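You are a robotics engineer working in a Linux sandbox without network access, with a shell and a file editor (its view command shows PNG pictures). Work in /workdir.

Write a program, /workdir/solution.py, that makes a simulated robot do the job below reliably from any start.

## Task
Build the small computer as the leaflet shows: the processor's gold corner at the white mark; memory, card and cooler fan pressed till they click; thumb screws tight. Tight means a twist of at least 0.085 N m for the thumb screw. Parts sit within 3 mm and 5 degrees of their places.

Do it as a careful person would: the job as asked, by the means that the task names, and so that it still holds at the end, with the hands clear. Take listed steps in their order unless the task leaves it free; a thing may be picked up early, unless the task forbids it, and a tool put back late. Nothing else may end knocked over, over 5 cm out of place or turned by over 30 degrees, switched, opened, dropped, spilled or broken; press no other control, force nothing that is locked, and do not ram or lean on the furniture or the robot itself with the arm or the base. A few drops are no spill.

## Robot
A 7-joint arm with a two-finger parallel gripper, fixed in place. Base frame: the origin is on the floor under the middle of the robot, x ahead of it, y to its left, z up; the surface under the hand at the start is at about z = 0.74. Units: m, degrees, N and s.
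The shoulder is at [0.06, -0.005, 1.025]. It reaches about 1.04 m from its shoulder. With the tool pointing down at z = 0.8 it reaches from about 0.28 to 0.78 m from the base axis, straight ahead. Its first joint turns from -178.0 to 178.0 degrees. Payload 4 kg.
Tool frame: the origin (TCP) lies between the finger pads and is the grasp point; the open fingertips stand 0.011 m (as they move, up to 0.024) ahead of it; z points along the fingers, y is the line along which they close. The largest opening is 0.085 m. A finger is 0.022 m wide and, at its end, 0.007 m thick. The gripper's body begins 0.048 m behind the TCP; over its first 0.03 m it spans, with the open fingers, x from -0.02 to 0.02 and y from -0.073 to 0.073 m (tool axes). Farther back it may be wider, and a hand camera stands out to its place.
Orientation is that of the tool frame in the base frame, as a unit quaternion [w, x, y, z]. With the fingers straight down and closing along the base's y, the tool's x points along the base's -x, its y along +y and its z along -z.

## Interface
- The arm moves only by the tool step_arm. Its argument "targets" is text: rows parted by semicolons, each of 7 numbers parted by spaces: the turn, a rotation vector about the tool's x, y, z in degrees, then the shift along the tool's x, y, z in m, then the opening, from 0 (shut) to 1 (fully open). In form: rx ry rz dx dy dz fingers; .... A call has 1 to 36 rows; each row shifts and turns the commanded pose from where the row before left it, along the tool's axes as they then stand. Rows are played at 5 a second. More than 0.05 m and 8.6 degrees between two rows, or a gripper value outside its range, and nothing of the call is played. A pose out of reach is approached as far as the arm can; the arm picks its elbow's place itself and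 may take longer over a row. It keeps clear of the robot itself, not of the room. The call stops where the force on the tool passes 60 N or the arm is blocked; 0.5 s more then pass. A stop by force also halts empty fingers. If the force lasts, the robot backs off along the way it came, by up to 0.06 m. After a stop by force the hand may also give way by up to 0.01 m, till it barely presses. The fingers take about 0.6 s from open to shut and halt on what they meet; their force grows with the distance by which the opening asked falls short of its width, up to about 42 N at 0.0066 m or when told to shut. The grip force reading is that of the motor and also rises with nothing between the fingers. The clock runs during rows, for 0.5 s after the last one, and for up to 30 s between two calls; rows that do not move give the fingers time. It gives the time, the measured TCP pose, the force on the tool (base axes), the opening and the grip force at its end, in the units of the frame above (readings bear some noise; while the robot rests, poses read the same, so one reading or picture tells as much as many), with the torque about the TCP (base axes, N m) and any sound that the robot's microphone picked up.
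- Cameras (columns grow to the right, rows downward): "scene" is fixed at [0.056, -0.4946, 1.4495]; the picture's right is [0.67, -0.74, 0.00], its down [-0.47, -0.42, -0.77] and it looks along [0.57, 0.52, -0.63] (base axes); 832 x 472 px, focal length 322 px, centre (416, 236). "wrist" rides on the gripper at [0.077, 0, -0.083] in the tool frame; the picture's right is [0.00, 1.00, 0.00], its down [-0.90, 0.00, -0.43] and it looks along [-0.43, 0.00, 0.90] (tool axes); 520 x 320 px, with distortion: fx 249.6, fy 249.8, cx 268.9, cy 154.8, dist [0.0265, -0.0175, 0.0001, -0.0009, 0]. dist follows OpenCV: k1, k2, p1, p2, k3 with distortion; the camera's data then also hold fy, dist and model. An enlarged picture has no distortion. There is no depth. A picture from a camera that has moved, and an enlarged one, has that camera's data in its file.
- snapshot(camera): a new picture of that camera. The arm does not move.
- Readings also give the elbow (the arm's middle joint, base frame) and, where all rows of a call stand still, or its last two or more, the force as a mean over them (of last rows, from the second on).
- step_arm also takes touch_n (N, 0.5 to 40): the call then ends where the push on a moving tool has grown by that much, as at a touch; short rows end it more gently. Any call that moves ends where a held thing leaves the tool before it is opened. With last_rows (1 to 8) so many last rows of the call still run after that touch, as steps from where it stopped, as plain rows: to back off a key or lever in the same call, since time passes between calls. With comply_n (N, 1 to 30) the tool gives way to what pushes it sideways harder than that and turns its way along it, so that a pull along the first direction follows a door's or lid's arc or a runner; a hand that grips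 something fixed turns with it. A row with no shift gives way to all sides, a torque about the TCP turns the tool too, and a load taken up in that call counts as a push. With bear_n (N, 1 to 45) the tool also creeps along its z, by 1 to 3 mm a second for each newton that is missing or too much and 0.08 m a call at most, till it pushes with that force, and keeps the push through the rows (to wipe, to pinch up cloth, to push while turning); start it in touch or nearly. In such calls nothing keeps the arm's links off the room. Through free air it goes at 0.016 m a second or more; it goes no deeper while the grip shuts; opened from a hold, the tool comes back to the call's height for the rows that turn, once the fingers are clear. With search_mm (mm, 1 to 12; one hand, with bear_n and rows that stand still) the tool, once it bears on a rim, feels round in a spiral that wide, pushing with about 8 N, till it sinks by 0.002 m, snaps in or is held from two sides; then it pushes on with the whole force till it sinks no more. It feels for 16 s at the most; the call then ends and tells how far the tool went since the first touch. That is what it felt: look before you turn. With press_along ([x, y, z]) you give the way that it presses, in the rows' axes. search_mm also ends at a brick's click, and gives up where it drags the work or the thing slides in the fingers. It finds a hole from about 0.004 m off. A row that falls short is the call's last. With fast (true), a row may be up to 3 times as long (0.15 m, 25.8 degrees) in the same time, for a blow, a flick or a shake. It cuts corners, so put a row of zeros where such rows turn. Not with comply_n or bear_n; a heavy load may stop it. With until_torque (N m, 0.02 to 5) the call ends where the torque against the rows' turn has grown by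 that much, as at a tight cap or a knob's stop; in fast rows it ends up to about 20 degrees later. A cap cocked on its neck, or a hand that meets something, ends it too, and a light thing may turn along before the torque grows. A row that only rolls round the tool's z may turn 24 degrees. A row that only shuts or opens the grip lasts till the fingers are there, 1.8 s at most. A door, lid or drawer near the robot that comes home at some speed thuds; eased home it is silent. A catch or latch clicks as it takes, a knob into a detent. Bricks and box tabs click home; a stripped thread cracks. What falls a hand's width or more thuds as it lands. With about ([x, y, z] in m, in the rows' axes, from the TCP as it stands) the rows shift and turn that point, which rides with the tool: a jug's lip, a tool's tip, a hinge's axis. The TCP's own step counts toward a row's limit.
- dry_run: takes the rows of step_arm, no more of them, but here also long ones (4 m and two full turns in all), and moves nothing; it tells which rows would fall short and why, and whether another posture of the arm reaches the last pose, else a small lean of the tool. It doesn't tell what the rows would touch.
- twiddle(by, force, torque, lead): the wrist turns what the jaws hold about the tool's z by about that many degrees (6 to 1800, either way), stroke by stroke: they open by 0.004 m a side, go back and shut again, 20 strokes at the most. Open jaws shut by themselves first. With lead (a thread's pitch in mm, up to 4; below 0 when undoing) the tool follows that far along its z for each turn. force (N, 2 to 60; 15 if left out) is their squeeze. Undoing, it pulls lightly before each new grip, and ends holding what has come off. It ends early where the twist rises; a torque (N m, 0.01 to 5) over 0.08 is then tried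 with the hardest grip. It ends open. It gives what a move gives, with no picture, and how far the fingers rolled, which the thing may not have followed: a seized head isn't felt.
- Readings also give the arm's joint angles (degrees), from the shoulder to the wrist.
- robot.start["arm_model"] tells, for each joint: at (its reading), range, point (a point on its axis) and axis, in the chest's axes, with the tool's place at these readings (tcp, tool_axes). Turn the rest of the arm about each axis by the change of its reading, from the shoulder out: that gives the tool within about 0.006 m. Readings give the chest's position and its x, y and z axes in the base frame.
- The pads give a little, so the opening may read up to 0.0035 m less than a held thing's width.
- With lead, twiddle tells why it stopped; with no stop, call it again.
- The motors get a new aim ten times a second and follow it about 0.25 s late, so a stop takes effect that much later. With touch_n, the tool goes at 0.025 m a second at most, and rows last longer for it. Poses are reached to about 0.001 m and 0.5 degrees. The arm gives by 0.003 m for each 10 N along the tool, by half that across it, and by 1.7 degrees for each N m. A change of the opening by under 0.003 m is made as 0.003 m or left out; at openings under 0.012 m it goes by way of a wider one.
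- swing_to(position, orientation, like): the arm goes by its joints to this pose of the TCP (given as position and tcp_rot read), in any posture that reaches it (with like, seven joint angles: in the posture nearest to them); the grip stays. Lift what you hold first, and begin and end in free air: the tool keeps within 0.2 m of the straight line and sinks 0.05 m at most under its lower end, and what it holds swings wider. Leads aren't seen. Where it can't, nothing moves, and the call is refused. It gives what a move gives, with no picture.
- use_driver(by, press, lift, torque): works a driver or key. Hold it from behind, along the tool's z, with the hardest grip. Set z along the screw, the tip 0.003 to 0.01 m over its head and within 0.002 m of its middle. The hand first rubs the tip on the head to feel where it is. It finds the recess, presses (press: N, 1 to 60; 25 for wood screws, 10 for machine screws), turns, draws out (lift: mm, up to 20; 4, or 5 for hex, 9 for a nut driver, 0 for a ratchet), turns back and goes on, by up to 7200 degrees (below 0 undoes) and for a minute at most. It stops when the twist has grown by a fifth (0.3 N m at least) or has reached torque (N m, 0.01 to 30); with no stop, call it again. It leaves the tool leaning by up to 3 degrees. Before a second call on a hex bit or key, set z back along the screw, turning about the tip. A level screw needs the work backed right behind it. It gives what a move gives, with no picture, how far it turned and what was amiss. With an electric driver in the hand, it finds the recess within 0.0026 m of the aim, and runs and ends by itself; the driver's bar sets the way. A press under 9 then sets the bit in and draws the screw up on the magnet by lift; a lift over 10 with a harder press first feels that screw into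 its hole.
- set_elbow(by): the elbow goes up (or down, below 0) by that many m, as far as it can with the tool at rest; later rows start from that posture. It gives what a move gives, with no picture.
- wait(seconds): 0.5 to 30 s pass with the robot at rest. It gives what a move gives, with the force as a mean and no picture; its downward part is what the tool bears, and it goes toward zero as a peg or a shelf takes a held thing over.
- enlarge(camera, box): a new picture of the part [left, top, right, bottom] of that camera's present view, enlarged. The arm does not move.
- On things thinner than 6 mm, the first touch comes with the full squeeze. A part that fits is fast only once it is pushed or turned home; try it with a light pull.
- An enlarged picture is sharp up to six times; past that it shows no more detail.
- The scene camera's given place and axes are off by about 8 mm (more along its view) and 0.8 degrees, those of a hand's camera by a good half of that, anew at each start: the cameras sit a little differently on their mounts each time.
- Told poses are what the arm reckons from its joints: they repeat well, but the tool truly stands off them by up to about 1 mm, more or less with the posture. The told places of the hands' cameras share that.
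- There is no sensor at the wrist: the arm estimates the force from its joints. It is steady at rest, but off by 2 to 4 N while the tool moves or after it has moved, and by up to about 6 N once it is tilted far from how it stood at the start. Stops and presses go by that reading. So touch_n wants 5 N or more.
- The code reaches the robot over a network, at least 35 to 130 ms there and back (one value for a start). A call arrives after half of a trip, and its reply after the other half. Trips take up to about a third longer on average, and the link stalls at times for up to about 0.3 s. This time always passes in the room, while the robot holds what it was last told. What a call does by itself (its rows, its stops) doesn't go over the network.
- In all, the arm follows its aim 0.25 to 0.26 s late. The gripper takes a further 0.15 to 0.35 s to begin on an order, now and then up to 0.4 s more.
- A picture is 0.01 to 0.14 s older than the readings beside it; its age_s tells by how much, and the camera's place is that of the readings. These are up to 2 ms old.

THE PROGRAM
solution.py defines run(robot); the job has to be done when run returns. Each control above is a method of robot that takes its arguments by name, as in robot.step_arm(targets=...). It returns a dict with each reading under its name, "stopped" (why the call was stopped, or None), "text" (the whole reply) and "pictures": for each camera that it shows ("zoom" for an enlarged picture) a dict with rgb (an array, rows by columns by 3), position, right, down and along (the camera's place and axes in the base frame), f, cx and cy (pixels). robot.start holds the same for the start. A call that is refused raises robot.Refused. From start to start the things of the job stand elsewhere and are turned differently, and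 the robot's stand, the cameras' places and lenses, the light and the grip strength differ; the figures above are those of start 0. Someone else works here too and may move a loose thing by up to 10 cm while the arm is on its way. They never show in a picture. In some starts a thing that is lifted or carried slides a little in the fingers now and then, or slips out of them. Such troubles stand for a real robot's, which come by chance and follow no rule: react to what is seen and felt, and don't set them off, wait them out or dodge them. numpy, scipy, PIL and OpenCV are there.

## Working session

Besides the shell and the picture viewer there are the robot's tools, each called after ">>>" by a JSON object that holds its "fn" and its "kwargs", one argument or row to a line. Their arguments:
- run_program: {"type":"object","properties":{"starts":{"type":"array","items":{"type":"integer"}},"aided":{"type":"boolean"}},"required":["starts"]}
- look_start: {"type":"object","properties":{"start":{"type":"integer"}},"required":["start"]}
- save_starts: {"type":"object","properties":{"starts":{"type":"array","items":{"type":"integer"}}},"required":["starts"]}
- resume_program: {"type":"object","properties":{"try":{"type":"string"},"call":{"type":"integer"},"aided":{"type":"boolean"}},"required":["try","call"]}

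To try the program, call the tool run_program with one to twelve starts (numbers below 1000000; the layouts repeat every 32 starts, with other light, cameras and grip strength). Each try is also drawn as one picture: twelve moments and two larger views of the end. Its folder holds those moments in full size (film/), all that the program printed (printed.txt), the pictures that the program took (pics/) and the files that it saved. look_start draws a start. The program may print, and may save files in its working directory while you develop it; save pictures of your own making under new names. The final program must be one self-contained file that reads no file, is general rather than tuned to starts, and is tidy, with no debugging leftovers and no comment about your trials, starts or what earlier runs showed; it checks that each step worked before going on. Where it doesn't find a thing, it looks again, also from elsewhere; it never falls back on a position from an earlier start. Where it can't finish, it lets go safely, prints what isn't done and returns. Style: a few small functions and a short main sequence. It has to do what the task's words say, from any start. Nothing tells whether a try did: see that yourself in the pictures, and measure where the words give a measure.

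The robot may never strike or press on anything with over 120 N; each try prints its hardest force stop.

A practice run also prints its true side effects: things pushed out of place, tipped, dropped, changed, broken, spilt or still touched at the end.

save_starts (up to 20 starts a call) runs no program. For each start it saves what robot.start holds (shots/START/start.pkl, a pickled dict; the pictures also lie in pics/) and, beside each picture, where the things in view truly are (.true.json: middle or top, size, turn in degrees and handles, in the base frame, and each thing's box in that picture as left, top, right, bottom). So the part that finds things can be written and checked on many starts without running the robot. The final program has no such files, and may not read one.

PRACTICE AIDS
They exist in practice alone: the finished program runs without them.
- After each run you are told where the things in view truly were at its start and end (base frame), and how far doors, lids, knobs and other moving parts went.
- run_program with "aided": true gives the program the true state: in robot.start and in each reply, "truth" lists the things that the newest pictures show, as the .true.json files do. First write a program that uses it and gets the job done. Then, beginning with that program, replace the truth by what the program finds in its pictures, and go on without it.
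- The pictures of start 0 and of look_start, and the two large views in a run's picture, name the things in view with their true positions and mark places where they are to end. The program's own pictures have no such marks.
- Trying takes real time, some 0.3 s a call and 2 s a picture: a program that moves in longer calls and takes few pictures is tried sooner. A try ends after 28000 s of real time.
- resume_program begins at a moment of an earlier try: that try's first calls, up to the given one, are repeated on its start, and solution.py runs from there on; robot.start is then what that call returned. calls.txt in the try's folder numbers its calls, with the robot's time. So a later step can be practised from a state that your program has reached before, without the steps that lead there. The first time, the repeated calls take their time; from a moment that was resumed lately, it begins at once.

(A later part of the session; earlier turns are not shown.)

```bash
cd /workdir && cat src/g_lost.py
```

```text
# ---------------------------------------------------------------- finding a part that fell

Aspects = namedtuple("Aspects", "directions spots normals shades area points across length")
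HUES = np.array([[1 / 3, 1 / 3, 1 / 3], [1, -1, 0], [0.5, 0.5, -1]], np.float32).T
QUARTER_TURNS = np.array([frame(0, 0, 0, *turn) for turn in Rotation.create_group("O").as_rotvec(degrees=True)])
SAMPLES, UNKNOWN_SHADE = 120, 8.0


def palette_of(name):
    return np.unique([solid.colour for solid in KINDS[name].solids], axis=0)


@lru_cache(None)
def aspects_of(name):
    """How a part looks from many directions: spots on its faces and points on its edges, about its middle."""
    solids = placed(KINDS[name].solids, frame(*-extent(KINDS[name].solids).mean(0)))
    picks, aspects = np.arange(SAMPLES) * 0.618034 % 1, []
    for k, height in enumerate(np.linspace(-0.995, 0.995, 200)):
        camera = frame(rz=137.508 * k) @ frame(ry=np.degrees(np.arccos(height))) @ frame(rz=23) @ frame(z=400, rx=180)
        view = plain_view(camera, norm(corners(solids), axis=1).max())
        seen = view.pixels(corners(solids, inv(camera)))
        rays = view.rays(pixel_grid(seen.min(0), seen.max(0), 50))
        depth, colour, normal = trace([(solids, frame())], camera, rays)
        hits, line = np.flatnonzero(depth < np.inf), outline(view, solids, frame(), spacing=5)
        apart = np.sort(np.unique(np.round(line.points @ camera[:3, :2] / 2), axis=0, return_index=True)[1])
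        some, few = (indices[(picks * len(indices)).astype(int)] for indices in (hits, apart))
        shades = norm(colour[some, None] / shading(normal[some, None]) - palette_of(name), axis=2).argmin(1)
        aspects.append((-camera[:3, 2], moved(camera, rays[some] * depth[some, None]).T, normal[some].T, shades,
                        len(hits) * np.ptp(seen, axis=0).prod(), line.points[few].T, camera[:3, :2] @ line.across[few].T, len(apart)))
    aspects = Aspects(*(np.array(field, np.float32) for field in zip(*aspects)))
    return aspects._replace(area=aspects.area / aspects.area.max(), length=aspects.length / aspects.length.max())


def shade_of(rgb):
    """Brightness and two measures of hue, in a scale where a change of light is a shift."""
    return np.log(np.asarray(rgb, np.float32) + 20) @ HUES


def likelihood(seen, usual, spread):
    return 1 / spread.prod(-1) / (1 + (((seen - usual) / spread) ** 2).sum(-1) / 5) ** 4


def leeway(shade):
    return np.r_[0.22, [0.025 + 0.12 * norm(shade[1:])] * 2]


def explained(seen, colour, clear):
    """How well each pixel goes with the others that should show the same known surface."""
    usual, spread, surfaces = shade_of(colour), np.zeros(seen.shape), colour.round() @ [1, 500, 250000]
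    for surface in np.unique(surfaces):
        these = surfaces == surface
        shade = usual[these][0]
        misses = seen[these & clear] - shade
        misses = np.r_[misses[norm(misses / leeway(shade), axis=1) < 3], np.outer([-1, 0, 1] * 10, leeway(shade))]
        usual[these] += np.median(misses, 0)
        spread[these] = 1.5 * np.median(abs(misses - np.median(misses, 0)), 0) + [0.03, 0.01, 0.01]
    return np.max([likelihood(seen, np.roll(usual, shift, (0, 1)), np.roll(spread, shift, (0, 1)))
                   for shift in product((-1, 0, 1), repeat=2)], 0)


class Clues:
    """The edges in a picture, and where it shows one of a part's colours rather than the things known to be there."""

    def __init__(self, picture, name, things):
        self.picture, self.aspects = picture, aspects_of(name)
        columns, rows = np.array(picture.rgb.shape[1::-1]) // 2
        rays = picture.rays(np.stack(np.meshgrid(range(columns), range(rows)), -1).reshape(-1, 2) * 2 + 0.5)
        depth, colour, _ = (np.reshape(field, (rows, columns, -1)) for field in trace(things, picture.pose, rays))
        hidden = trace(picture.blockers, picture.pose, rays)[0].reshape(rows, columns) <= depth[..., 0]
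        clear = cv2.dilate(hidden.astype(np.uint8), None, iterations=2, borderValue=1) == 0
        self.depth = np.where(clear, cv2.dilate(depth, None) + 4, 0)
        rgb = picture.rgb[:2 * rows, :2 * columns]
        seen = shade_of(cv2.resize(rgb, (columns, rows), interpolation=cv2.INTER_AREA))
        seen -= np.median((seen - shade_of(colour))[clear], 0)
        known = explained(seen, colour, clear) + UNKNOWN_SHADE
        self.gains = np.array([np.clip(np.log(likelihood(seen, shade, leeway(shade)) / known) / 2, -1, 1) * clear
                               for colour in palette_of(name) for shade in shade_of([0.55 * colour, colour])], np.float32)
        self.edges = edge_field(np.log(cv2.GaussianBlur(rgb, (0, 0), 0.6) + 30))

    def blur(self, width):
        """Spreads the clues over so many mm."""
        pixels = max(width * self.picture.focal / 700, 0.4)
        self.colours = np.array([cv2.GaussianBlur(gain, (0, 0), pixels) for gain in self.gains])
        self.field = cv2.GaussianBlur(self.edges, (0, 0), pixels) * np.sqrt(1 + pixels)

    def spots(self, views, points):
        """The rows and columns where points appear, and whether they are in sight."""
        points = views[:, :3, :3] @ points + views[:, :3, 3:]
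        u, v = (np.clip((points[:, k] / points[:, 2] * self.picture.focal + self.picture.centre[k] + 0.5) / 2, 0, side - 1).astype(int)
                for k, side in enumerate(self.depth.shape[::-1]))
        return v, u, points[:, 2] < self.depth[v, u]

    def scores(self, poses, count, lenience):
        """How much better the picture is explained with the part's middle in each pose, by so many of its points."""
        views, aspects = (inv(self.picture.pose) @ poses).astype(np.float32), self.aspects
        k = (np.einsum("nji,nj->ni", views[:, :3, :3], -views[:, :3, 3]) @ aspects.directions.T).argmax(1)
        v, u, shows = self.spots(views, aspects.spots[k, :, :count])
        lit = (poses[:, 2:3, :3].astype(np.float32) @ aspects.normals[k, :, :count])[:, 0] > 0.6
        colours = (self.colours[2 * aspects.shades[k, :count].astype(int) + lit, v, u] + lenience) * shows
        v, u, shows = self.spots(views, aspects.points[k, :, :count])
        x, y = np.moveaxis(views[:, :2, :3] @ aspects.across[k, :, :count], 1, 0)
        edges = (self.field[v, u, 0] * (x * x - y * y) + self.field[v, u, 1] * 2 * x * y) * shows
        return colours.mean(1) * aspects.area[k] + 2 * (1 - lenience) * edges.mean(1) * aspects.length[k]


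class Ground:
    """The height of what a part may rest on, round a point. Into its own stand the part may also sink."""

    def __init__(self, things, stand, point, radius):
        self.low, side = point[:2] - radius, int(radius)
        rays = np.c_[pixel_grid([-radius / 1e6] * 2, [radius / 1e6] * 2, side) * [1, -1], np.ones(side ** 2)]
        firm = [([solid for solid in solids if all(solid is not other for other in stand)], pose) for solids, pose in things]
        under, over = (np.maximum(1e6 - trace(some, frame(*point[:2], 1e6, rx=180), rays)[0], TABLE_Z).reshape(side, side)
                       for some in (firm, things))
        self.under, self.over = cv2.erode(under, None), cv2.dilate(over, None, iterations=2)

    def settled(self, poses, points):
        """The poses, raised or lowered so that the points neither sink into the ground nor float over it."""
        spots = poses[:, :3, :3] @ points.T + poses[:, :3, 3:]
        u, v = (np.clip((spots[:, k] - self.low[k]) / 2, 0, len(self.under) - 1).astype(int) for k in (0, 1))
        poses[:, 2, 3] += np.clip(0, (self.under[v, u] - spots[:, 2]).max(1) - 2, (self.over[v, u] - spots[:, 2]).max(1) + 2)
        return poses


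def varied(poses, shifts, turns):
    poses = poses.copy()
    poses[:, :3, :3] = Rotation.from_rotvec(turns, degrees=True).as_matrix() @ poses[:, :3, :3]
    poses[:, :3, 3] += shifts
    return poses


def likely_poses(name, pictures, things, fellows, last, radius=170):
    """The poses round its last one, and off its fellows' middles, in which a part best explains the pictures."""
    solids, random = KINDS[name].solids, np.random.default_rng(0)
    middle, sides = frame(*extent(solids).mean(0)), np.ptp(extent(solids), axis=0)
    size = np.sqrt(np.sort(sides)[1:].prod()) * 1.5
    strides = np.array([(sides + size) / 4, 75 * size / np.sqrt(sides @ sides - sides ** 2)])
    last, outside = last @ middle, corners(solids, inv(middle))
    clues = [Clues(picture, name, things) for picture in pictures]
    ground = Ground(things, KINDS[name].stand, last[:3, 3], radius + size)
    feet = np.r_[aspects_of(name).spots[::3, :, 7], outside[np.unique((random.normal(size=(200, 3)) @ outside.T).argmax(1))]]

    def rate(poses, width):
        for clue in clues:
            clue.blur(width * size / 2)
        batches = [ground.settled(batch, feet) for batch in np.array_split(poses, 1 + len(poses) // 500)]
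        scores = [np.mean([clue.scores(batch, 40 if width > 0.1 else SAMPLES, max(6 * width - 0.3, 0)) for clue in clues], 0)
                  for batch in batches]
        return np.concatenate(scores) - sum(norm(poses[:, :3, 3] - fellow, axis=1) < 8 for fellow in fellows)

    def climb(poses, widths, share):
        """Improves each pose by ever smaller random steps, going on with a share of them each time."""
        for width in np.geomspace(*widths, 20):
            tries = np.repeat(poses, 24, 0)
            steps = random.normal(size=(len(tries), 2, 3)) * random.choice([0, 0.5, 1.5], (len(tries), 2, 3)) * width * strides
            steps[::24] = 0
            tries = varied(tries, *np.einsum("nij,nkj->kni", tries[:, :3, :3], steps))
            scores = rate(tries, width).reshape(-1, 24)
            order = np.argsort(-scores.max(1))[:int(share * len(poses)) + 1]
            poses, scores = tries[24 * order + scores.argmax(1)[order]], scores.max(1)[order]
        return distinct(name, poses[scores > scores[0] - 0.4]), scores[0]

    count = 50000
    anyhow = varied(QUARTER_TURNS[random.integers(24, size=count)], last[:3, 3] + random.uniform(-radius, radius, (count, 3)),
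                    random.normal(size=(count, 3)) * random.choice([2, 25], (count, 1)))
    anyhow = varied(anyhow, 0, random.uniform(-180, 180, (count, 1)) * [0, 0, 1])
    alike = varied(np.tile(last, (count // 4, 1, 1)), *random.standard_t(3, (2, count // 4, 3)) * [[[10]], [[5]]])
    twins = [turn for turn in QUARTER_TURNS if np.allclose(extent(solids, turn @ inv(middle)), extent(solids, inv(middle)), 0.4)]
    seeds = [pose @ turn for poses, keep, width in ((anyhow, 350, 0.2), (alike, 50, 0.06))
             for pose in climb(poses[np.argsort(-rate(poses, width))[:keep]], (width, 0.025), 0.89)[0][:2] for turn in twins]
    poses, score = climb(np.array(seeds * 4), (0.06, 0.006), 1)
    return [pose @ inv(middle) for pose in poses[:10]], score


def turn_between(name, pose, other):
    """By how many degrees two poses of a part differ."""
    return min(norm(offsets(inv(other) @ pose @ turn)[3:]) for turn in turns_of(name))


def distinct(name, poses):
    chosen = []
    for pose in poses:
        if all(turn_between(name, pose, other) > 20 or norm((pose - other)[:3, 3]) > 10 for other in chosen):
            chosen.append(pose)
    return chosen


def colour_gains(picture, solids, poses, things):
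    """For each of a part's possible poses, the area that it explains better than the known things do, and all that it covers."""
    seen = np.concatenate([corners(solids, inv(picture.pose) @ pose) for pose in poses])
    low, high = picture.pixels(seen).min(0), picture.pixels(seen).max(0)
    pixels = pixel_grid(low - 20, high + 20, 160)
    pixels = pixels[picture.inside(pixels, 1)]
    pixels = pixels[trace(picture.blockers, picture.pose, picture.rays(pixels))[0] > seen[:, 2].min()]
    if len(pixels) < 500:
        return np.zeros((2, len(poses)))
    depth, behind, _ = trace(things, picture.pose, picture.rays(pixels))
    depths, colours, _ = map(np.array, zip(*(trace([(solids, pose)], picture.pose, picture.rays(pixels)) for pose in poses)))
    shades = shade_of(sampled(cv2.GaussianBlur(picture.rgb, (0, 0), 0.8), pixels[None])[0])
    misses = shades - shade_of([behind, *np.where((depths < depth)[..., None], colours, behind)])
    misses = np.minimum((((misses - np.median(misses, (0, 1))) / [0.7, 0.2, 0.2]) ** 2).sum(2), 1).sum(1)
    return np.array([misses[0] - misses[1:], (depths < depth).sum(1)]) * (high - low + 40).prod() * (seen[:, 2].mean() / picture.focal / 160) ** 2


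def best_pose(name, pictures, things, poses, last):
    """Of a part's possible poses, the one that close pictures bear out best, in doubt the one most like its last.

    Also gives the share of its edges, and that of its area, which speak for it.
    """
    solids = KINDS[name].solids
    middle, sides = frame(*extent(solids).mean(0)), np.ptp(extent(solids), axis=0)
    spread = [2, 2, 2, *230 / np.sqrt(sides @ sides - sides ** 2)]
    poses, matches = zip(*(fit(pictures, solids, pose, spread, things, pose @ middle) for pose in poses))
    gains, areas = np.mean([colour_gains(picture, solids, poses, things) for picture in pictures], 0)
    _dbg.append((gains, areas, np.array(matches), poses))  #D
    merits = gains - [turn_between(name, pose, last) / 30 for pose in poses]
    best = np.argmax(np.where(np.array(matches) > max(matches) - 0.12, merits, -np.inf))
    again = fit(pictures, solids, poses[best], spread, things, poses[best] @ middle)
    return *max(again, (poses[best], matches[best]), key=lambda result: result[1]), gains[best] / (areas[best] + 1)


def at_rest(name, pose):
    """The pose, made level if it nearly is, and brought to the table, the case's floor or the stand if it is nearly there."""
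    if name == "thumb screw":
        pose = pose @ frame(rz=np.degrees(np.arctan2(pose[2, 1], pose[2, 0])))
    kind, axis = KINDS[name], pose[:3, abs(pose[2, :3]).argmax()]
    middle, tilt = extent(kind.solids, pose).mean(0), np.degrees(np.cross(axis, [0, 0, np.sign(axis[2])]))
    pose = frame(*middle, *tilt * (norm(tilt) < 2)) @ frame(*-middle) @ pose
    levels = np.array([TABLE_Z, FLOOR_Z, TABLE_Z + extent(kind.solids, kind.seats[0])[0, 2]])
    gap = min(levels - extent(kind.solids, pose)[0, 2], key=abs)
    return raised(pose, gap * (abs(gap) < 2))


def look_round(bench, point, radius):
    """Pictures of the space round a point from several sides."""
    arm, pictures = bench.arm, []
    here = frame(*point, rz=bearing(point))
    arm.go(raised(arm.tool, np.clip(LOOK_Z - arm.tool[2, 3], 0, 60)), rest=0)
    arm.opening = FULL_OPENING
    for offset in ((0, -170, 0), (-130, 0, 0), (0, 170, 0), (70, 0, 0)):
        spot = np.clip(moved(inv(bench.case) @ here, offset), [-420, -230, -8], [520, 100, -8])
        bench.travel(view_pose(moved(bench.case, spot), point), rest=3)
        pictures.append(arm.look(corners([box(-radius, radius, -radius, radius, -20, 20, GREY)], here), 0))
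        pictures[-1].blockers.append((LEAFLET_SPACE, bench.leaflet))
    return pictures


def find_lost(bench, name):
    """Looks for a part that is loose, where it last was and then all over the bench, and notes it as a lot."""
    solids, things = KINDS[name].solids, [*bench.things()[:-1], (TABLE_TOP, bench.case)]
    near = np.r_[extent(solids, bench.lost).mean(0)[:2], TABLE_Z + 25]
    for spot in [near, *sorted(moved(bench.case, [(*spot, 17) for spot in SURVEY_SPOTS]), key=lambda spot: norm(spot - near))]:
        wide = look_round(bench, spot, 140)
        poses, score = likely_poses(name, wide, things, frame(*spot - extent(solids, bench.lost).mean(0)) @ bench.lost, 170)
        note("   likely", len(poses), score)  #D
        if score > 0.65:
            close = look_round(bench, extent(solids, poses[0]).mean(0), norm(np.ptp(extent(solids), axis=0)) / 2 + 15)
            pose, match = best_pose(name, close, things, poses, bench.lost)
            _dump(bench, name, wide, close, pose, match)  #D
            if match > 0.3:
                pose = at_rest(name, pose)
                bench.lost, ground = None, frame(*pose[:2, 3], TABLE_Z)
                bench.lots.insert(0, Lot(name, ground, [inv(ground) @ pose]))
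                return
    raise Trouble("it was not found")


def locate(bench, name):
    """The lot that holds the next part of this kind. One that is missing from the kit is looked for as a loose one."""
    if bench.lost is not None:
        find_lost(bench, name)
    lot = next(lot for lot in bench.lots if lot.name == name and lot.seats)
    known = lot.pose
    for shift in ((0, 0), (60, -50), (-50, 50), (30, 80)):
        if lot.pose is None:
            survey(bench, shift)
        if lot.loose or lot.pose is not None and inspect(bench, lot):
            return lot
    lot.pose, bench.lost = known, (bench.case if known is None else known) @ lot.seats.pop()
    return locate(bench, name)
```

```bash
cd /workdir && cat src/a_base.py src/b_models.py
```

```text
"""Builds the small computer in the order of its leaflet.

Every part is described by a few coloured prisms. Parts are found, and measured
on the table, in the hand and in their places, by fitting those prisms to
pictures of the hand camera. Lengths are in mm, angles in degrees, and a pose
is a 4 x 4 matrix.
"""
from collections import namedtuple
from contextlib import suppress
from functools import lru_cache
from itertools import product

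import cv2
import numpy as np
from scipy.optimize import least_squares
from scipy.spatial.distance import cdist
from scipy.spatial.transform import Rotation

TABLE_Z, FLOOR_Z = 740.0, 748.0
SHOULDER = np.array([60.0, 0.0, 1025.0])


# ---------------------------------------------------------------- geometry

def frame(x=0.0, y=0.0, z=0.0, rx=0.0, ry=0.0, rz=0.0):
    """The pose with this shift and this rotation vector."""
    pose = np.eye(4)
    pose[:3, :3] = Rotation.from_rotvec([rx, ry, rz], degrees=True).as_matrix()
    pose[:3, 3] = x, y, z
    return pose


def offsets(pose):
    """The six numbers from which frame() makes this pose."""
    return np.r_[pose[:3, 3], Rotation.from_matrix(pose[:3, :3]).as_rotvec(degrees=True)]


inv = np.linalg.inv
norm = np.linalg.norm


def moved(pose, points):
    return np.asarray(points) @ pose[:3, :3].T + pose[:3, 3]


def wrapped(angle):
    return (angle + 180.0) % 360.0 - 180.0


def yaw_of(pose):
    return np.degrees(np.arctan2(pose[1, 0], pose[0, 0]))


def bearing(point):
    return np.degrees(np.arctan2(point[..., 1] - SHOULDER[1], point[..., 0] - SHOULDER[0]))


def raised(pose, height):
    return frame(z=height) @ pose


Solid = namedtuple("Solid", "normals limits starts ends colour")


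def prism(corners, z0, z1, colour):
    """An upright solid on a convex, counter-clockwise outline."""
    corners = np.array(corners, float)
    sides = np.roll(corners, -1, 0) - corners
    out = np.c_[sides[:, 1], -sides[:, 0]] / norm(sides, axis=1)[:, None]
    low, high = (np.c_[corners, np.full(len(corners), z)] for z in (z0, z1))
    return Solid(normals=np.r_[np.c_[out, np.zeros(len(out))], [[0, 0, 1], [0, 0, -1]]],
                 limits=np.r_[(out * corners).sum(1), z1, -z0],
                 starts=np.r_[high, low, low],
                 ends=np.r_[np.roll(high, -1, 0), np.roll(low, -1, 0), high],
                 colour=np.array(colour, float))


def box(x0, x1, y0, y1, z0, z1, colour):
    (x0, x1), (y0, y1) = sorted((x0, x1)), sorted((y0, y1))
    return prism([(x0, y0), (x1, y0), (x1, y1), (x0, y1)], z0, z1, colour)


def disc(x, y, radius, z0, z1, colour, sides=20):
    turn = np.arange(sides) * 2 * np.pi / sides
    return prism(np.c_[x + radius * np.cos(turn), y + radius * np.sin(turn)], z0, z1, colour)


def placed(solids, pose):
    """The solids, carried to the pose."""
    return [Solid(normals, solid.limits + normals @ pose[:3, 3], moved(pose, solid.starts), moved(pose, solid.ends),
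                  solid.colour) for solid in solids for normals in [solid.normals @ pose[:3, :3].T]]


def corners(solids, pose=np.eye(4)):
    return moved(pose, np.concatenate([solid.starts for solid in solids]))


def extent(solids, pose=np.eye(4)):
    """The low and the high corner of the box round the solids."""
    points = corners(solids, pose)
    return np.array([points.min(0), points.max(0)])


def footprint(solids, pose):
    return cv2.convexHull(corners(solids, pose)[:, :2].astype(np.float32))


def edge_points(solids, spacing=4.0):
    starts, ends = corners(solids), np.concatenate([solid.ends for solid in solids])
    return np.concatenate([np.linspace(a, b, 2 + int(min(norm(b - a) / spacing, 100))) for a, b in zip(starts, ends)])


def distance(points, solids):
    """Roughly how far the nearest of a set of points lies outside the solids; for several sets, for each."""
    columns = np.ascontiguousarray(np.swapaxes(points, -1, -2))
    return np.min([(solid.normals @ columns - solid.limits[:, None]).max(-2).min(-1) for solid in solids], 0, initial=np.inf)


# ---------------------------------------------------------------- the parts

TABLE = np.array([160.0, 165.0, 155.0])
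GREEN, LEAF, MINT, TEAL = (52, 82, 52), (80, 132, 88), (82, 158, 108), (120, 139, 137)
BLUE, AZURE, PURPLE, RED, PINK = (55, 76, 130), (58, 97, 165), (145, 100, 143), (182, 62, 53), (148, 86, 77)
YELLOW, GOLD, BRASS, BRONZE = (245, 205, 70), (200, 175, 100), (205, 165, 65), (105, 85, 48)
BLACK, DARK, SHADED, STEEL, GREY = (50, 48, 45), (94, 93, 92), (135, 130, 120), (160, 150, 135), (165, 166, 164)
SILVER, CREAM, WHITE, GLARE = (200, 197, 190), (205, 192, 168), (232, 227, 217), (400, 390, 370)
BOTH = (-1, 1)
SIDEWAYS = frame(rx=90) @ frame(ry=90)


def guides(x, y, a, b, along_a, along_b, height, colour):
    """Four angles, 3 thick, round the corners of a rectangle with half sides a and b."""
    return [solid for i in BOTH for j in BOTH for solid in (
        box(x + i * a, x + i * (a + 3), y + j * (b + 3), y + j * (b - along_b), 0, height, colour),
        box(x + i * a, x + i * (a - along_a), y + j * b, y + j * (b + 3), 0, height, colour))]


def funnel(pose, inner, outer, length, height, chamfer, colour):
    """Two walls along the pose's x, bevelled towards the gap between them."""
    shape = [(inner, 0), (outer, 0), (outer, height), (inner + chamfer, height), (inner, height - chamfer)]
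    return [solid for turn in (0, 180)
            for solid in placed([prism(shape, -length, length, colour)], pose @ frame(rz=turn) @ SIDEWAYS)]


def slot(pose, length, post_height, colour):
    return [*funnel(pose, 1, 3.65, length, 7.4, 1.2, colour),
            *funnel(pose @ frame(rz=90), length, length + 3.6, 3.65, post_height, 1.55, CREAM)]


SCREW_HOLES = ((-145, -67.5), (9, 53.5), (53, -40))
CASE_PINS = ((10, -68.5), (-145, 86.5))
CASE = [
    box(-158, 158, -99, 99, -2.7, 0, GREY), box(-158, 158, 96, 99, 0, 62, GREY), box(-158, 158, -99, -96, 0, 16, GREY),
    *(box(side * 155, side * 158, -99, 99, 0, 16, GREY) for side in BOTH),
    *(disc(x, y, 5, 0, 8, BRASS, 6) for x, y in SCREW_HOLES + CASE_PINS),
    *(disc(x, y, 2.1, 0, 8.02, BLACK, 6) for x, y in SCREW_HOLES),
    *(disc(x, y, 2, 0, 12.6, BRASS, 10) for x, y in CASE_PINS),
    disc(-68, 9.5, 6, 0, 8, BLACK), *(box(33, 73, y, y + 8, 0, 8, GREY) for y in (-6, 74)),
    *guides(53, 38, 21.6, 54.6, 11, 11, 15.5, GREY), *guides(121, 22, 28.6, 70.6, 12, 12, 10.5, GREY),
    *guides(53, -80, 30.6, 8.1, 8, 8.1, 24, BLACK)]

BOARD = [
    box(-85, 85, -85, 85, -1.6, 0, GREEN), prism([(-17.1, -13.1), (-0.8, -13.1), (-17.1, 3.3)], 0, 0.02, WHITE),
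    *(disc(x, y, radius, 0, z, colour) for x, y in ((-77, 77), (77, 44), (-77, -77), (78, -78))
      for radius, z, colour in ((5.1, 0.02, GOLD), (2.5, 0.04, DARK))),
    *(box(x0, x1, 65, 84, 0, z, colour) for x0, x1, z, colour in (
        (-49, -33, 26, STEEL), (-30, -14, 16, STEEL), (-10, 22, 13, BLUE), (26, 42, 26, STEEL), (47, 60, 22, PINK))),
    *(disc(x, y, 3.2, 0, 7.5, WHITE, 12) for x, y in (
        *((-14 + 9 * k, 55) for k in range(6)), (-44, 46), (-44, 29), (-44, 20), (62, -12), (62, -21))),
    *(box(-50.05 + 3.73 * k, -48.35 + 3.73 * k, -20, 4, 0, 20, BLACK) for k in range(7)),
    box(-9, 37, -5, 41, 0, 2.9, BLACK), box(-2.9, 30.9, 1.1, 34.9, 0, 3, BRONZE), box(8.8, 19.2, 10.8, 25.2, 0, 3.1, BLACK),
    *(disc(x, 18, 2, 0, 18.4, STEEL, 10) for x in (-20, 48)), box(72.2, 81.8, -25.6, 17.6, 0, 11, CREAM),
    *slot(frame(6, -38), 66.95, 12.9, BLUE), *slot(frame(6, -60), 66.95, 12.9, BLUE), *slot(frame(-68, 36, rz=90), 22.6, 8.9, CREAM)]

SCREW = [disc(0, 0, 6.95, 18.1, 30, RED), disc(0, 0, 4.5, 7.9, 18.1, RED), disc(0, 0, 2.05, 1, 7.9, STEEL, 10)]
PROCESSOR = [box(-18.9, 18.9, -18.8, 18.8, 0, 1.2, GREEN), box(-16.75, 16.75, -9.05, 9.05, 0, 1.8, CREAM),
             box(-14.8, 14.8, -15.3, 15.3, 0, 4.2, CREAM), prism([(-14.1, -14.45), (-3, -14.45), (-14.1, -3.3)], 0, 4.22, YELLOW),
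             box(-17, 17, -17, 17, -0.02, 1, BRONZE), box(-5.2, 5.2, -7.2, 7.2, -0.04, 1, BLACK)]
HEATSINK = [box(-27, 27, -27, 27, 0, 4, DARK), box(-40.7, 40.7, -6.9, 6.9, 0, 2.8, SILVER),
            *(box(-27, 27, 6.5 * k - 1.05, 6.5 * k + 1.05, 0, 28, SILVER) for k in range(-4, 5)),
            *(disc(side * 34, 0, 2.8, 0, 2.82, DARK) for side in BOTH),
            *(disc(side * 20, side * 20, 1.9, 20, 31.6, CREAM, 10) for side in BOTH)]
COOLER = [box(-25, 25, -25, 25, 0, 15, BLACK), disc(0, 0, 9.2, 0, 15.2, MINT)]
CARD = [box(-0.75, 0.75, -44, 44, 8, 48, LEAF), box(0, 0.77, -26, 18, 35.7, 43.8, WHITE),
        box(-0.75, 0.75, -24, 20, 0, 9, LEAF), box(-0.77, 0.77, -23.3, 19.2, 0.1, 4.2, GOLD),
        box(0, 13, 24, 44, 12, 27, STEEL), box(0, 5, -38, -16, 12, 29.8, BLACK), box(0, 2.9, 2, 16, 14, 23.8, BLACK)]
MEMORY = [box(-66.6, 66.6, -0.68, 0.68, 0, 30, GREEN), box(-62.1, 62.1, -2.5, 2.5, 9, 31, AZURE),
          box(-56, -10, -2.52, 0, 13, 27.3, WHITE), box(-64.6, 64.6, -0.7, 0.7, 0.2, 3.4, GOLD)]
POWER = [box(-27.9, 27.9, -69.9, 69.9, 0, 42, SILVER), box(-22, 22, -62.2, -30.1, 0, 42.02, YELLOW),
         box(-22, 22, -24.2, 16.1, 0, 42.02, WHITE), *(box(-20, 20, 26.1 + 6 * k, 29.1 + 6 * k, 0, 42.02, BLACK) for k in range(7))]
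CAGE = [box(-20.9, 20.9, -53.9, 53.9, 0, 3, BLACK), box(-9, 9, -87.3, -53, 0, 2, TEAL), disc(0, -78, 2.8, 0, 2.02, GREY),
        *funnel(frame(), 50.8, 54.1, 17.9, 46, 1.55, TEAL),
        *(wall for x in (-12.5, 12.5) for wall in funnel(frame(x, rz=90), 5.35, 8.55, 54.05, 46, 1.55, TEAL)),
        *(box(side * 21, side * 21.1, 12 * k - 42.1, 12 * k - 37.1, 13.8, 35.9, BLACK) for side in BOTH for k in range(7))]
DRIVE = [box(-4.63, 4.63, -49.8, 49.8, 0.3, 70, BLACK), box(0, 4.65, -48.2, 48.2, 2, 69.3, GREY),
         box(0, 4.67, -35, 35, 8, 50, WHITE), box(0, 4.67, -35, 35, 50, 63.5, PURPLE),
         box(-3.3, -1, -49.82, 0, 16, 50, GOLD)]
FAN = [box(-30, 30, -7.5, 7.5, 0, 60, WHITE), *placed([
    disc(0, 30, 28, -7.52, 7.52, SHADED), disc(0, 30, 12, -7.54, 7.54, WHITE), disc(0, 30, 11, 0, 7.56, GREY)], frame(rx=90))]
LEAFLET = placed([box(-210, 210, 0, 3, 0, 297, GLARE)], frame(y=-96, z=2, rx=-27))
LEAFLET_SPACE = placed([prism([(-100, 0), (97, 0), (42, 270)], -212, 212, WHITE)], SIDEWAYS)
TABLE_TOP = [box(-620, 700, -250, 500, -40, -8, TABLE)]
SURROUNDINGS = [box(-900, -600, -600, 900, -8, 900, WHITE), box(690, 900, -250, 900, -8, 300, WHITE)]

# The fingers may close on a handle, a box, across the named axes, reaching down its sides by one of the depths.
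Handle = namedtuple("Handle", "bounds across depths")
# A part lies on the table turned by one of its sides. On its stand it waits in the seats, whose slots also take it
# in other poses. Which way round it is shows best from the heading called front.
Kind = namedtuple("Kind", "solids handles sides symmetry stand seats slots front", defaults=(1, [], [frame()], [], None))
UP, OVER = [frame()], [frame(ry=180)]
ON_X, ON_Y = ([frame(ry=90 * side) for side in BOTH], [frame(rx=90 * side) for side in BOTH])
KINDS = {
    "mainboard": Kind(BOARD, [Handle((-50, -26, -20, 4, 0, 20), "xy", (16, 11))], UP, 1,
                      [box(-62, 62, -62, 62, 0, 14, DARK)], [frame(z=15.6)], UP),
    "power unit": Kind(POWER, [Handle((-28, 28, -70, 70, 0, 42), "xz", (24, 17))], UP + ON_X + OVER),
    "memory": Kind(MEMORY, [Handle((-62, 62, -2.5, 2.5, 9, 31), "y", (14, 11)), Handle((-62, 62, -2.5, 2.5, 0, 31), "z", (4.5,))],
                   ON_Y, 1, [box(-55, 55, -30, 30, 0, 13, DARK)], [frame(y=y, z=5) for y in (-16, 16)],
                   UP + [frame(z=70.1) @ side @ frame(z=-15.5) for side in ON_X], 90),
    "thumb screw": Kind(SCREW, [Handle((-7, 7, -7, 7, 18, 30), "y", (9, 12.5)), Handle((-7, 7, -7, 7, 0.5, 30), "z", (11,))],
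                        [frame(z=7, ry=90), frame(z=7, ry=127.5)] + OVER, 12,
                        [box(-60, 60, -18, 18, 0, 16, DARK)], [frame(x=x, z=8) for x in (-42, 0, 42)], UP),
    "cooler fan": Kind(COOLER, [Handle((-25, 25, -25, 25, 0, 15), "yz", (11,))], UP + OVER + ON_X[:1], 4),
    "processor": Kind(PROCESSOR, [Handle((-14.8, 14.8, -15.4, 15.4, 1.2, 4.2), "y", (2.8,)),
                                  Handle((-18.8, 18.8, -18.8, 18.8, 0, 1.2), "yx", (3.8,))],
                      UP + OVER + [frame(rx=67.5) @ frame(rz=turn) for turn in range(0, 360, 90)], 1,
                      [box(-25, 25, -25, 25, 0, 3.2, DARK), box(-12, 12, -12, 12, 0, 14, DARK)], [frame(z=14)], UP),
    "cage": Kind(CAGE, [Handle((-21, 21, -54, 54, 0, 46), "xz", (22, 15))], UP + ON_X + OVER),
    "drive": Kind(DRIVE, [Handle((-4.7, 4.7, -50, 50, 0, 70), "x", (18, 13, 9, 7)), Handle((-4.7, 4.7, -50, 50, 0, 70), "z", (8.5,))],
                  ON_X + UP, 1, [box(-31, 31, -40, 40, 0, 23, DARK)], [frame(x=x, z=5) for x in (-17, 17)],
                  UP + [frame(z=49.8) @ side @ frame(z=-35) for side in ON_Y], 0),
    "card": Kind(CARD, [Handle((-0.75, 0.75, -44, 44, 8, 48), "x", (15, 11)), Handle((0.75, 13, 24, 44, 12, 27), "yz", (11, 8)),
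                        Handle((-0.75, 0.75, -24, 20, 0, 48), "z", (6,))], ON_X, 1, [box(-14, 14, -25, 35, 0, 12, DARK)],
                 [frame(y=-0.5, z=4.8, ry=2.2)], [frame(ry=-2.2), frame(ry=-2.2) @ frame(0, 29, 45.2, rx=90)], 0),
    "heatsink": Kind(HEATSINK, [Handle((-27, 27, -27, 27, 0, 28), "yxz", (16,))], UP + ON_Y[:1] + OVER, 2),
    "case fan": Kind(FAN, [Handle((-30, 30, -7.5, 7.5, 0, 60), "yxz", (20, 13))], UP + ON_Y + ON_X + OVER, front=90)}

# A part goes to its place on its host. It meets guides at the entry height above that place. Below the seated
# height it only waits for its fastening; for the snug length before that, it goes on only under a push.
Step = namedtuple("Step", "name host place entry seated fastening snug", defaults=(None, 0))
STEPS = [
    Step("mainboard", "case", frame(-67.5, 9.4, 9.6), 8, 2.6),
    Step("thumb screw", "case", frame(*SCREW_HOLES[0], 1.6), 9, 6, "screw"),
    Step("thumb screw", "case", frame(*SCREW_HOLES[1], 1.6), 9, 6, "screw"),
    Step("processor", "mainboard", frame(14, 18, 3), 4, 1.8),
    Step("heatsink", "mainboard", frame(14, 18, 7.1), 15, 5),
    Step("cooler fan", "heatsink", frame(0, 0, 28), 6.5, 4, "click"),
    Step("card", "mainboard", frame(-68, 38, 2.2), 7, 3.6, "click"),
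    Step("memory", "mainboard", frame(6, -38, 2.2), 11, 6.8, "click", 3.7),
    Step("memory", "mainboard", frame(6, -60, 2.2), 11, 6.8, "click", 3.7),
    Step("power unit", "case", frame(121, 22, 0), 13, 5),
    Step("cage", "case", frame(53, 38, 8), 10, 4),
    Step("thumb screw", "case", frame(*SCREW_HOLES[2], 2), 9, 6, "screw"),
    Step("case fan", "case", frame(53, -80, 0), 26, 8),
    Step("drive", "cage", frame(-12.5, 0, 3), 43, 8),
    Step("drive", "cage", frame(12.5, 0, 3), 43, 8)]


def turns_of(name):
    """The turns that leave a part as it was."""
    return [frame(rz=turn) for turn in range(0, 360, 360 // KINDS[name].symmetry)]


def lying(name, side):
    """The part over the origin, turned by the side and lifted by its shift off the plane z = 0."""
    low, high = extent(KINDS[name].solids, side)
    return frame(*-(low + high)[:2] / 2, side[2, 3] - low[2]) @ side


# ---------------------------------------------------------------- the hand

PAD_EDGE = [(11, -37.5), (11, -3.6), (10.5, -1.8), (9.2, -0.5), (7.4, 0)]
PAD = PAD_EDGE + [(-x, z) for x, z in PAD_EDGE[::-1]]


def fingertip(width):
    """How far ahead of the TCP the fingers end at this opening."""
    return 11 + np.sqrt(57.15 ** 2 - (width / 2 - 5) ** 2) - 43.15


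def pads(width):
    pad = placed([prism(PAD, 0, 1.5, BLACK), prism(PAD, 1.5, 6.6, DARK)], frame(0, -width / 2, fingertip(width), rx=90))
    return pad + placed(pad, frame(rz=180))


def pad_points(tools, widths):
    """Points on the ends of the pads, for each of the tool's poses and openings."""
    x, z, y, side = np.array([(*corner, y, side) for corner in PAD + [(0, 0)] for y in (0, 6.6) for side in BOTH]).T
    points = np.stack(np.broadcast_arrays(x, side * (y + widths[:, None] / 2), z + fingertip(widths)[:, None], 1), 1)
    return np.swapaxes(tools[:, :3] @ points, 1, 2)


def gripper(width):
    """The gripper behind its pads, in the tool's frame."""
    y, z = width / 2, fingertip(width)
    backing = [(y + 5, z - 53), (y + 32, z - 53), (y + 30, z - 45), (y + 13, z - 10), (y + 11, z - 5), (y + 5, z - 5)]
    links = [(5, -95), (64, -95), (max(y + 32.5, 64.5), -60), (y + 32, z - 47), (y + 15, z - 38), (y + 1, z - 38)]
    finger = placed([prism(backing, -8, 8, BLACK), prism(links, -19, 19, BLACK)], SIDEWAYS)
    return [*finger, *placed(finger, frame(rz=180)), disc(0, 0, 46, -330, -78, BLACK, 12)]


def hand(width):
    return pads(width) + gripper(width)


CAMERAS = [box(40, 103, -17, 17, -118, -75, BLACK), box(0, 82, -48, 48, -178, -135, WHITE)]
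```

```bash
cd /workdir && cat src/e_motion.py src/f_bench.py
```

```text
# ---------------------------------------------------------------- the arm

FULL_OPENING, UPPER_ARM, FOREARM, WRIST_TO_TCP = 85.3, 420.8, 314.4, 309.5
CAMERA_TILT = 25.4
STILL = np.zeros(6)


class Trouble(Exception):
    """A step did not work."""


class Slipped(Trouble):
    """The part has left the fingers."""


class Refusal(Trouble):
    """The robot does not take an order."""


def hand_pose(point, heading, pitch=0.0):
    """The tool pointing down, its camera towards the heading, pitched about the closing line."""
    return frame(*point, rz=heading) @ frame(rx=180) @ frame(ry=pitch)


def heading_of(tool):
    return np.degrees(np.arctan2(tool[..., 1, 0] + tool[..., 0, 1], tool[..., 0, 0] - tool[..., 1, 1]))


def lean_of(tool):
    return np.degrees(np.arctan2(norm(tool[..., :2, 2], axis=-1), -tool[..., 2, 2]))


def pose_terms(tool):
    """The tool's position, the level rotation vector by which it leans, and its heading without that lean."""
    axis = np.cross([0, 0, -1], tool[:3, 2])
    return np.r_[tool[:3, 3], axis / (norm(axis) + 1e-12) * lean_of(tool), heading_of(tool)]


def wrist_of(tool):
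    return tool[..., :3, 3] - WRIST_TO_TCP * tool[..., :3, 2]


def wrist_roll(tool):
    """About the angle of the last joint in this pose, with the elbow up."""
    return wrapped(heading_of(tool) - bearing(wrist_of(tool)))


def reachable(tool):
    """Whether the arm takes this pose with the elbow up and some room left in its joints."""
    wrist = wrist_of(tool) - SHOULDER
    span, out = norm(wrist, axis=-1), norm(wrist[..., :2], axis=-1)
    slope = np.arctan2(wrist[..., 2], out) - np.arccos(
        np.clip((span ** 2 + FOREARM ** 2 - UPPER_ARM ** 2) / (2 * span * FOREARM), -1, 1))
    bend = np.cos(slope) * (wrist[..., :2] * tool[..., :2, 2]).sum(-1) / out + np.sin(slope) * tool[..., 2, 2]
    return (span > 248) & (span < UPPER_ARM + FOREARM - 8) & (out > 110) & (bend > np.cos(np.radians(110)))


class Arm:
    """Moves the tool, takes pictures and keeps the latest readings."""

    def __init__(self, robot):
        self.robot, self.opening, self.clicked = robot, FULL_OPENING, False
        self.read(robot.start)
        self.lens = robot.start["pictures"]["wrist"]
        self.camera, self.mount = inv(self.tool) @ camera_pose(self.lens), frame()

    def read(self, reply):
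        self.stopped, self.joints = reply["stopped"], reply["joint angles"]
        self.tool = frame(*1000 * np.array(reply["position"]))
        self.tool[:3, :3] = Rotation.from_quat(np.roll(reply["tcp_rot"], -1)).as_matrix()
        self.width, self.elbow = 1000 * reply["gripper_width"], 1000 * np.array(reply["elbow"])
        self.force = np.array(reply.get("mean force", reply["wrist_force"]), float)
        self.clicked |= any(sound in str(reply.get("heard")) for sound in ("click", "snap"))
        if self.stopped and "left the tool" in self.stopped:
            raise Slipped("it slipped out of the fingers")

    def call(self, control, **arguments):
        try:
            self.read(getattr(self.robot, control)(**arguments))
        except self.robot.Refused as refusal:
            raise Refusal("the robot refused: %s" % refusal) from refusal

    def play(self, steps, **options):
        """Plays steps, each the six offsets in the tool's frame, until one stops."""
        rows = [" ".join("%.6f" % value for value in (*step[3:], *step[:3] / 1000, min(self.opening / FULL_OPENING, 1)))
                for step in steps]
        for first in range(0, len(rows), 36):
            self.call("step_arm", targets=";".join(rows[first:first + 36]), **options)
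            if self.stopped:
                return

    def path(self, goals, pace=36.0):
        """The poses on the way from goal to goal, turning so that the last joint stays within its range."""
        poses, roll = [self.tool], self.joints[6] + wrapped(wrist_roll(self.tool) - self.joints[6])
        for goal in goals:
            start = pose_terms(poses[-1])
            change = pose_terms(goal) - start
            swing = wrapped(bearing(wrist_of(goal)) - bearing(wrist_of(poses[-1])))
            change[6] = wrist_roll(goal) - roll + swing if abs(wrapped(change[6])) > 15 else wrapped(change[6])
            roll += change[6] - swing
            count = int(np.ceil(max(norm(change[:3]) / pace, (norm(change[3:6]) + abs(change[6])) / 6.5, 0.1)))
            share = np.arange(1, count + 1) / count
            poses += [frame(*terms[:6]) @ hand_pose([0, 0, 0], terms[6])
                      for terms in start + np.outer(share - 0.04 * np.sin(2 * np.pi * share), change)]
        return poses

    def go(self, *goals, pace=36.0, rest=2, **options):
        poses = self.path(goals, pace)
        self.play([offsets(inv(a) @ b) for a, b in zip(poses, poses[1:])] + [STILL] * rest, **options)

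    def is_at(self, goal):
        error = offsets(inv(self.tool) @ goal)
        return not self.stopped and norm(error[:3]) < 8 and norm(error[3:]) < 6

    def move(self, *goals, **options):
        """Goes through free air."""
        self.go(*goals, **options)
        if not self.is_at(goals[-1]):
            raise Trouble("the arm did not get where it should")

    def align(self, goal):
        """Goes through free air and takes out what the joints' friction leaves over."""
        unloaded = self.force
        self.move(goal, pace=12.0)
        for _ in range(6):
            error = offsets(inv(self.tool) @ goal)
            if (np.abs(error) < 0.3).all() or norm(self.force - unloaded) > 12:
                return
            self.move(self.tool @ frame(*0.7 * error))

    def shift(self, vector, pace, rest=1, **options):
        """Shifts the commanded pose by a vector in the base frame."""
        count = int(np.ceil(norm(vector) / pace + 1e-6))
        self.play([np.r_[self.tool[:3, :3].T @ vector / count, 0, 0, 0]] * count + [STILL] * rest, **options)

    def press(self, push, unloaded, point, target):
        """Presses with a growing force till a click or the push is reached, then lets up.

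        The point, given in the tool's frame, is kept over the target, from which the arm's give would drive it outward.
        """
        aim, outward = self.tool[:3, 3], frame(rz=bearing(target))[:3, 0]
        for _ in range(14):
            load = self.force - unloaded
            if self.clicked or load[2] > push - 2 or moved(self.tool, point)[2] < target[2] - 4:
                break
            deeper = 0.45 * min(push - load[2], 5 + load[2] / 3, 12)
            sideways = (0.6 * (target - moved(self.tool, point)) + 0.15 * load) * [1, 1, 0] - 0.12 * deeper * outward
            self.shift(sideways - [0, 0, deeper], 2.0, rest=3)
            aim = aim + sideways - [0, 0, deeper]
            note("      p", (moved(self.tool, point) - target) @ frame(rz=bearing(target))[:3, :3], (self.force - unloaded) @ frame(rz=bearing(target))[:3, :3])  #D
            if self.stopped:
                return
        self.shift(self.tool[:3, 3] - aim, 5.0, rest=3)

    def grip(self, opening):
        self.opening = opening
        self.play([STILL] * 3)

    def raise_elbow(self):
        """Puts the elbow up again if it has wandered to the side."""
        sideways = frame(rz=bearing(wrist_of(self.tool)))[:3, 1]
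        if abs((self.elbow - SHOULDER) @ sideways) > 110:
            self.call("set_elbow", by=0.2)

    def swing(self, goal):
        """Goes by the joints to the goal, and arrives with the elbow up."""
        quaternion = np.roll(Rotation.from_matrix(goal[:3, :3]).as_quat(), 1)
        self.call("swing_to", position=(goal[:3, 3] / 1000).tolist(), orientation=quaternion.tolist(),
                  like=[float(bearing(goal[:3, 3])), 20, 0, 80, 0, 80, float(wrist_roll(goal))])

    def look(self, points=None, margin=8.0):
        """A picture of the hand camera, enlarged on the points if there are any."""
        size = np.array(self.lens["rgb"].shape[1::-1])
        low, high = np.zeros(2), size
        if points is not None:
            seen = moved(inv(self.tool @ self.camera @ self.mount), points)
            pixels = [self.lens["cx"], self.lens["cy"]] + self.lens["f"] * seen[:, :2] / np.maximum(seen[:, 2:], 1)
            low, high = np.clip([pixels.min(0) - margin, pixels.max(0) + margin], 0, size)
        half = max(*(high - low) / size, 0.17) * size / 2
        middle = np.clip((low + high) / 2, half, size - half)
        reply = self.robot.enlarge(camera="wrist", box=[int(round(v)) for v in (*middle - half, *middle + half)])
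        picture = Picture(reply["pictures"]["zoom"], self.mount)
        self.tool = picture.told @ inv(self.camera)
        picture.blockers = [(hand(self.width - 1.2), self.tool)]
        return picture


# ---------------------------------------------------------------- the bench

LOOK_Z, KIT_Z, LANE_Y = 1045.0, 815.0, 20.0
SURVEY_SPOTS = ((-360, -70), (-140, -130), (100, -130), (340, -130), (470, 0), (300, 100), (-60, 60))


def view_pose(spot, target=None):
    """The tool high over the bench, its camera near the spot and looking straight down or towards the target."""
    heading = bearing(spot)
    outward = frame(rz=heading)[:3, 0]
    for radius in np.arange(np.clip((spot - SHOULDER) @ outward, 350, 750), 340, -10):
        tilt = 0 if target is None else np.degrees(np.arctan2((target - SHOULDER) @ outward - radius, 400)) - 5
        tool = hand_pose([*(SHOULDER + (radius - 34) * outward)[:2], LOOK_Z], heading, CAMERA_TILT + np.clip(tilt, -14, 15))
        if reachable(tool):
            break
    return tool


class Lot:
    """Parts of one kind that wait together: of the kit, on their stand if they have one, or loose ones."""

    def __init__(self, name, pose=None, seats=None):
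        self.name, self.kind, self.pose, self.loose = name, KINDS[name], pose, seats is not None
        self.stand, self.seats = ([], seats) if self.loose else (self.kind.stand, list(self.kind.seats))
        self.missed = False

    def give_up(self, seat):
        """Strikes out the part in this seat, and gives its pose."""
        self.seats = [other for other in self.seats if other is not seat]
        return self.pose @ seat

    def solids(self, but=None):
        return self.stand + [solid for seat in self.seats if seat is not but for solid in placed(self.kind.solids, seat)]


class Bench:
    """What is known of the case, the parts built into it, the kit round it and the part in the hand."""

    def __init__(self, arm, case):
        self.arm, self.case, self.leaflet = arm, case, None
        self.built, self.lots = [("case", CASE, frame())], [Lot(name) for name in KINDS]
        self.load, self.gripped, self.held, self.doubtful = [], None, None, False
        self.lost = None

    def assembly(self):
        return [solid for _, solids, pose in self.built for solid in placed(solids, pose)]

    def things(self, but=None):
        """All that stands on the table, as (solids, pose) pairs."""
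        lots = [(lot.solids(), lot.pose) for lot in self.lots if lot is not but and lot.pose is not None and lot.solids()]
        return [(self.assembly(), self.case), *lots, (LEAFLET_SPACE, self.leaflet)]

    def goal(self, step):
        if isinstance(step.host, Lot):
            return step.host.pose @ step.place
        return self.case @ next(pose for name, _, pose in self.built if name == step.host) @ step.place

    def unwind(self):
        """Rises high and takes the arm's plain posture again, if the arm finds a way there."""
        spot = SHOULDER + moved(frame(rz=bearing(moved(self.case, [0, -100, 0]))), [400, 0, 75])
        self.arm.go(raised(self.arm.tool, max(LOOK_Z - self.arm.tool[2, 3], 0)))
        with suppress(Refusal):
            self.arm.swing(hand_pose(spot, bearing(spot)))

    def route(self, goal):
        """A way that takes the hand and its load over the kit and past the front of the leaflet."""
        start = self.arm.tool
        moving = hand(self.arm.width) + CAMERAS + (placed(self.load, self.held) if self.load else [])
        top = max(KIT_Z, *(extent(*thing)[1, 2] for thing in self.things()[:-1]))
        below = max(tool[2, 3] - extent(moving, tool)[0, 2] for tool in self.arm.path([goal]))
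        height = max(top + 25 + below, min(start[2, 3], goal[2, 3]))
        ends = [raised(tool, max(height - tool[2, 3], 0)) for tool in (start, goal)]
        lane = [frame(*self.case[:3, 1] * min(LANE_Y - moved(inv(self.case), tool[:3, 3])[1], 0)) @ tool for tool in ends]
        return ends[0], *(lane if height < LOOK_Z - 10 else []), ends[1], goal

    def travel(self, goal, rest=2):
        """Goes to the goal, and once more by way of the plain posture if the arm falls short or winds itself up."""
        arm = self.arm
        arm.go(*self.route(goal), rest=rest)
        if not arm.is_at(goal) or abs(arm.joints[2]) > 75 and not self.load:
            note("UNWIND", arm.joints)  #D
            self.unwind()
            arm.move(*self.route(goal), rest=rest)


def sight_pads(arm):
    """The open pads as the camera shows them."""
    solids, picture = pads(arm.width), arm.look()
    picture.blockers = []
    pose, _ = fit([picture], solids, arm.tool, [12, 12, 14, 0, 0, 0])
    picture = arm.look(corners(solids, pose), 20)
    picture.blockers = []
    pose, match = fit([picture], solids, pose, [3, 3, 3, 0.6, 0.6, 0.6])
    return (picture, solids, pose, arm.tool), match


def find_case(arm):
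    """Looks round from near the robot till the case is in view."""
    first = bearing(arm.tool[:3, 3])
    arm.move(raised(arm.tool, 1100 - arm.tool[2, 3]))
    for turn in (0, 35, -35, 70, -70, 15, -15):
        heading = np.clip(first, 20, 55) + turn
        spot = SHOULDER + moved(frame(rz=heading), [380, 0, 70])
        (arm.move if turn else arm.swing)(hand_pose(spot, heading, CAMERA_TILT + 10))
        arm.grip(FULL_OPENING)
        (picture, _, seen, tool), match = sight_pads(arm)
        if match > 0.55:
            arm.mount = arm.mount @ inv(picture.pose) @ frame(*(tool - seen)[:3, 3]) @ picture.pose
        picture = arm.look()
        chart = Chart([picture], frame(*SHOULDER[:2], TABLE_Z, rz=heading - 90) @ frame(-450, 250), (900, 500))
        for pose in chart.candidates(placed(CASE, frame(z=8)), [], 2):
            pose, match = fit([picture], CASE, pose @ frame(z=8), [5, 5, 5, 0.5, 0.5, 2])
            if match > 0.45:
                return pose
    raise Trouble("the case was not found")


def calibrate_camera(arm, case):
    """Finds the camera's true place on the hand by looking at the pads, and at the case from several sides."""
    sightings, pad_sightings = [], []
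    for x, y, turn, pitch in ((0, -60, 0, 25), (90, -20, -70, 10), (0, 10, 0, 0), (-90, -20, 70, 10), (0, -60, 0, 25)):
        arm.move(hand_pose(moved(case, [x, y, 190]), yaw_of(case) + 90 + turn, pitch), rest=4)
        picture = arm.look(corners(CASE, case))
        pose, match = fit([picture], CASE, case, [5, 5, 5, 0.7, 0.7, 1])
        if match > 0.45:
            sightings.append((picture, CASE, pose, None))
        sighting, match = sight_pads(arm)
        if match > 0.6:
            pad_sightings.append(sighting)
    if len(sightings) < 3 or not pad_sightings:
        raise Trouble("the hand camera could not be calibrated")
    arm.mount = calibrate(sightings + pad_sightings, arm.mount)
    pose, _ = fit([arm.look(corners(CASE, case))], CASE, case, [5, 5, 5, 0.7, 0.7, 1])
    return frame(*pose[:2, 3], FLOOR_Z, rz=yaw_of(pose))


def survey(bench, shift=(0, 0)):
    """Looks over the whole bench and notes where the leaflet and the kit stand."""
    arm, pictures = bench.arm, []
    arm.opening = FULL_OPENING
    arm.move(raised(arm.tool, LOOK_Z - arm.tool[2, 3]))
    for spot in SURVEY_SPOTS:
        arm.move(view_pose(moved(bench.case, [*np.add(spot, shift), 0])))
        pictures.append(arm.look())
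    if bench.leaflet is None:
        behind = [bench.case @ frame(x, y, -8) for x in (-70, 0, 50) for y in (240, 310)]
        bench.leaflet, _ = max((fit(pictures, LEAFLET, pose, [60, 50, 0, 0, 0, 16]) for pose in behind), key=lambda f: f[1])

    def confirm(lot, poses, enough):
        best = enough
        for pose in poses:
            nearest = sorted(pictures, key=lambda picture: norm((picture.pose - pose)[:2, 3]))[:3]
            pose, match = fit(nearest, lot.solids(), frame(*pose[:2, 3], TABLE_Z, rz=yaw_of(pose)), [3, 3, 0, 0, 0, 3])
            if match > best:
                lot.pose, best = pose, match
            if match > 0.62:
                return

    waiting = [lot for lot in bench.lots if lot.seats and not lot.loose]
    for lot in waiting:
        known, lot.pose = lot.pose, None
        confirm(lot, [] if known is None else [known], 0.5)
    chart = Chart(pictures, bench.case @ frame(-640, -300, -8), (1380, 720))
    for count, enough in ((2, 0.55), (8, 0.42)):
        for lot in waiting:
            if lot.pose is None:
                confirm(lot, chart.candidates(lot.solids(), bench.things(), count), enough)


def inspect(bench, lot):
    """Looks at a lot from the side that tells which way round it is; tells whether it is there."""
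    arm, kind, solids, pose = bench.arm, lot.kind, lot.solids(), lot.pose
    if kind.front is None:
        view = view_pose(moved(bench.case, [-60, -60, 0]) * 0.2 + pose[:3, 3] * 0.8, pose[:3, 3])
    else:
        face = pose @ frame(rz=kind.front)
        view = min((view_pose(moved(face, [side * 180, 0, 0]), pose[:3, 3]) for side in BOTH), key=lambda tool: (
            abs((inv(face) @ tool @ arm.camera)[0, 3]) < 110, norm(tool[:3, 3] - moved(bench.case, [100, -100, 0]))))
    arm.opening = FULL_OPENING
    bench.travel(view)
    arm.raise_elbow()
    picture = arm.look(corners(solids, pose), 15)
    picture.blockers += bench.things(but=lot)
    poses, matches = zip(*(fit([picture], solids, pose @ frame(rz=turn), [5, 5, 0, 0, 0, 4])
                           for turn in range(0, 360 // kind.symmetry, 90 if lot.name == "processor" else 180)))
    best = np.argmin(colour_errors(picture, solids, poses) / (np.array(matches) + 0.01))
    lot.pose = poses[best] if matches[best] > 0.4 else None
    return lot.pose is not None
```

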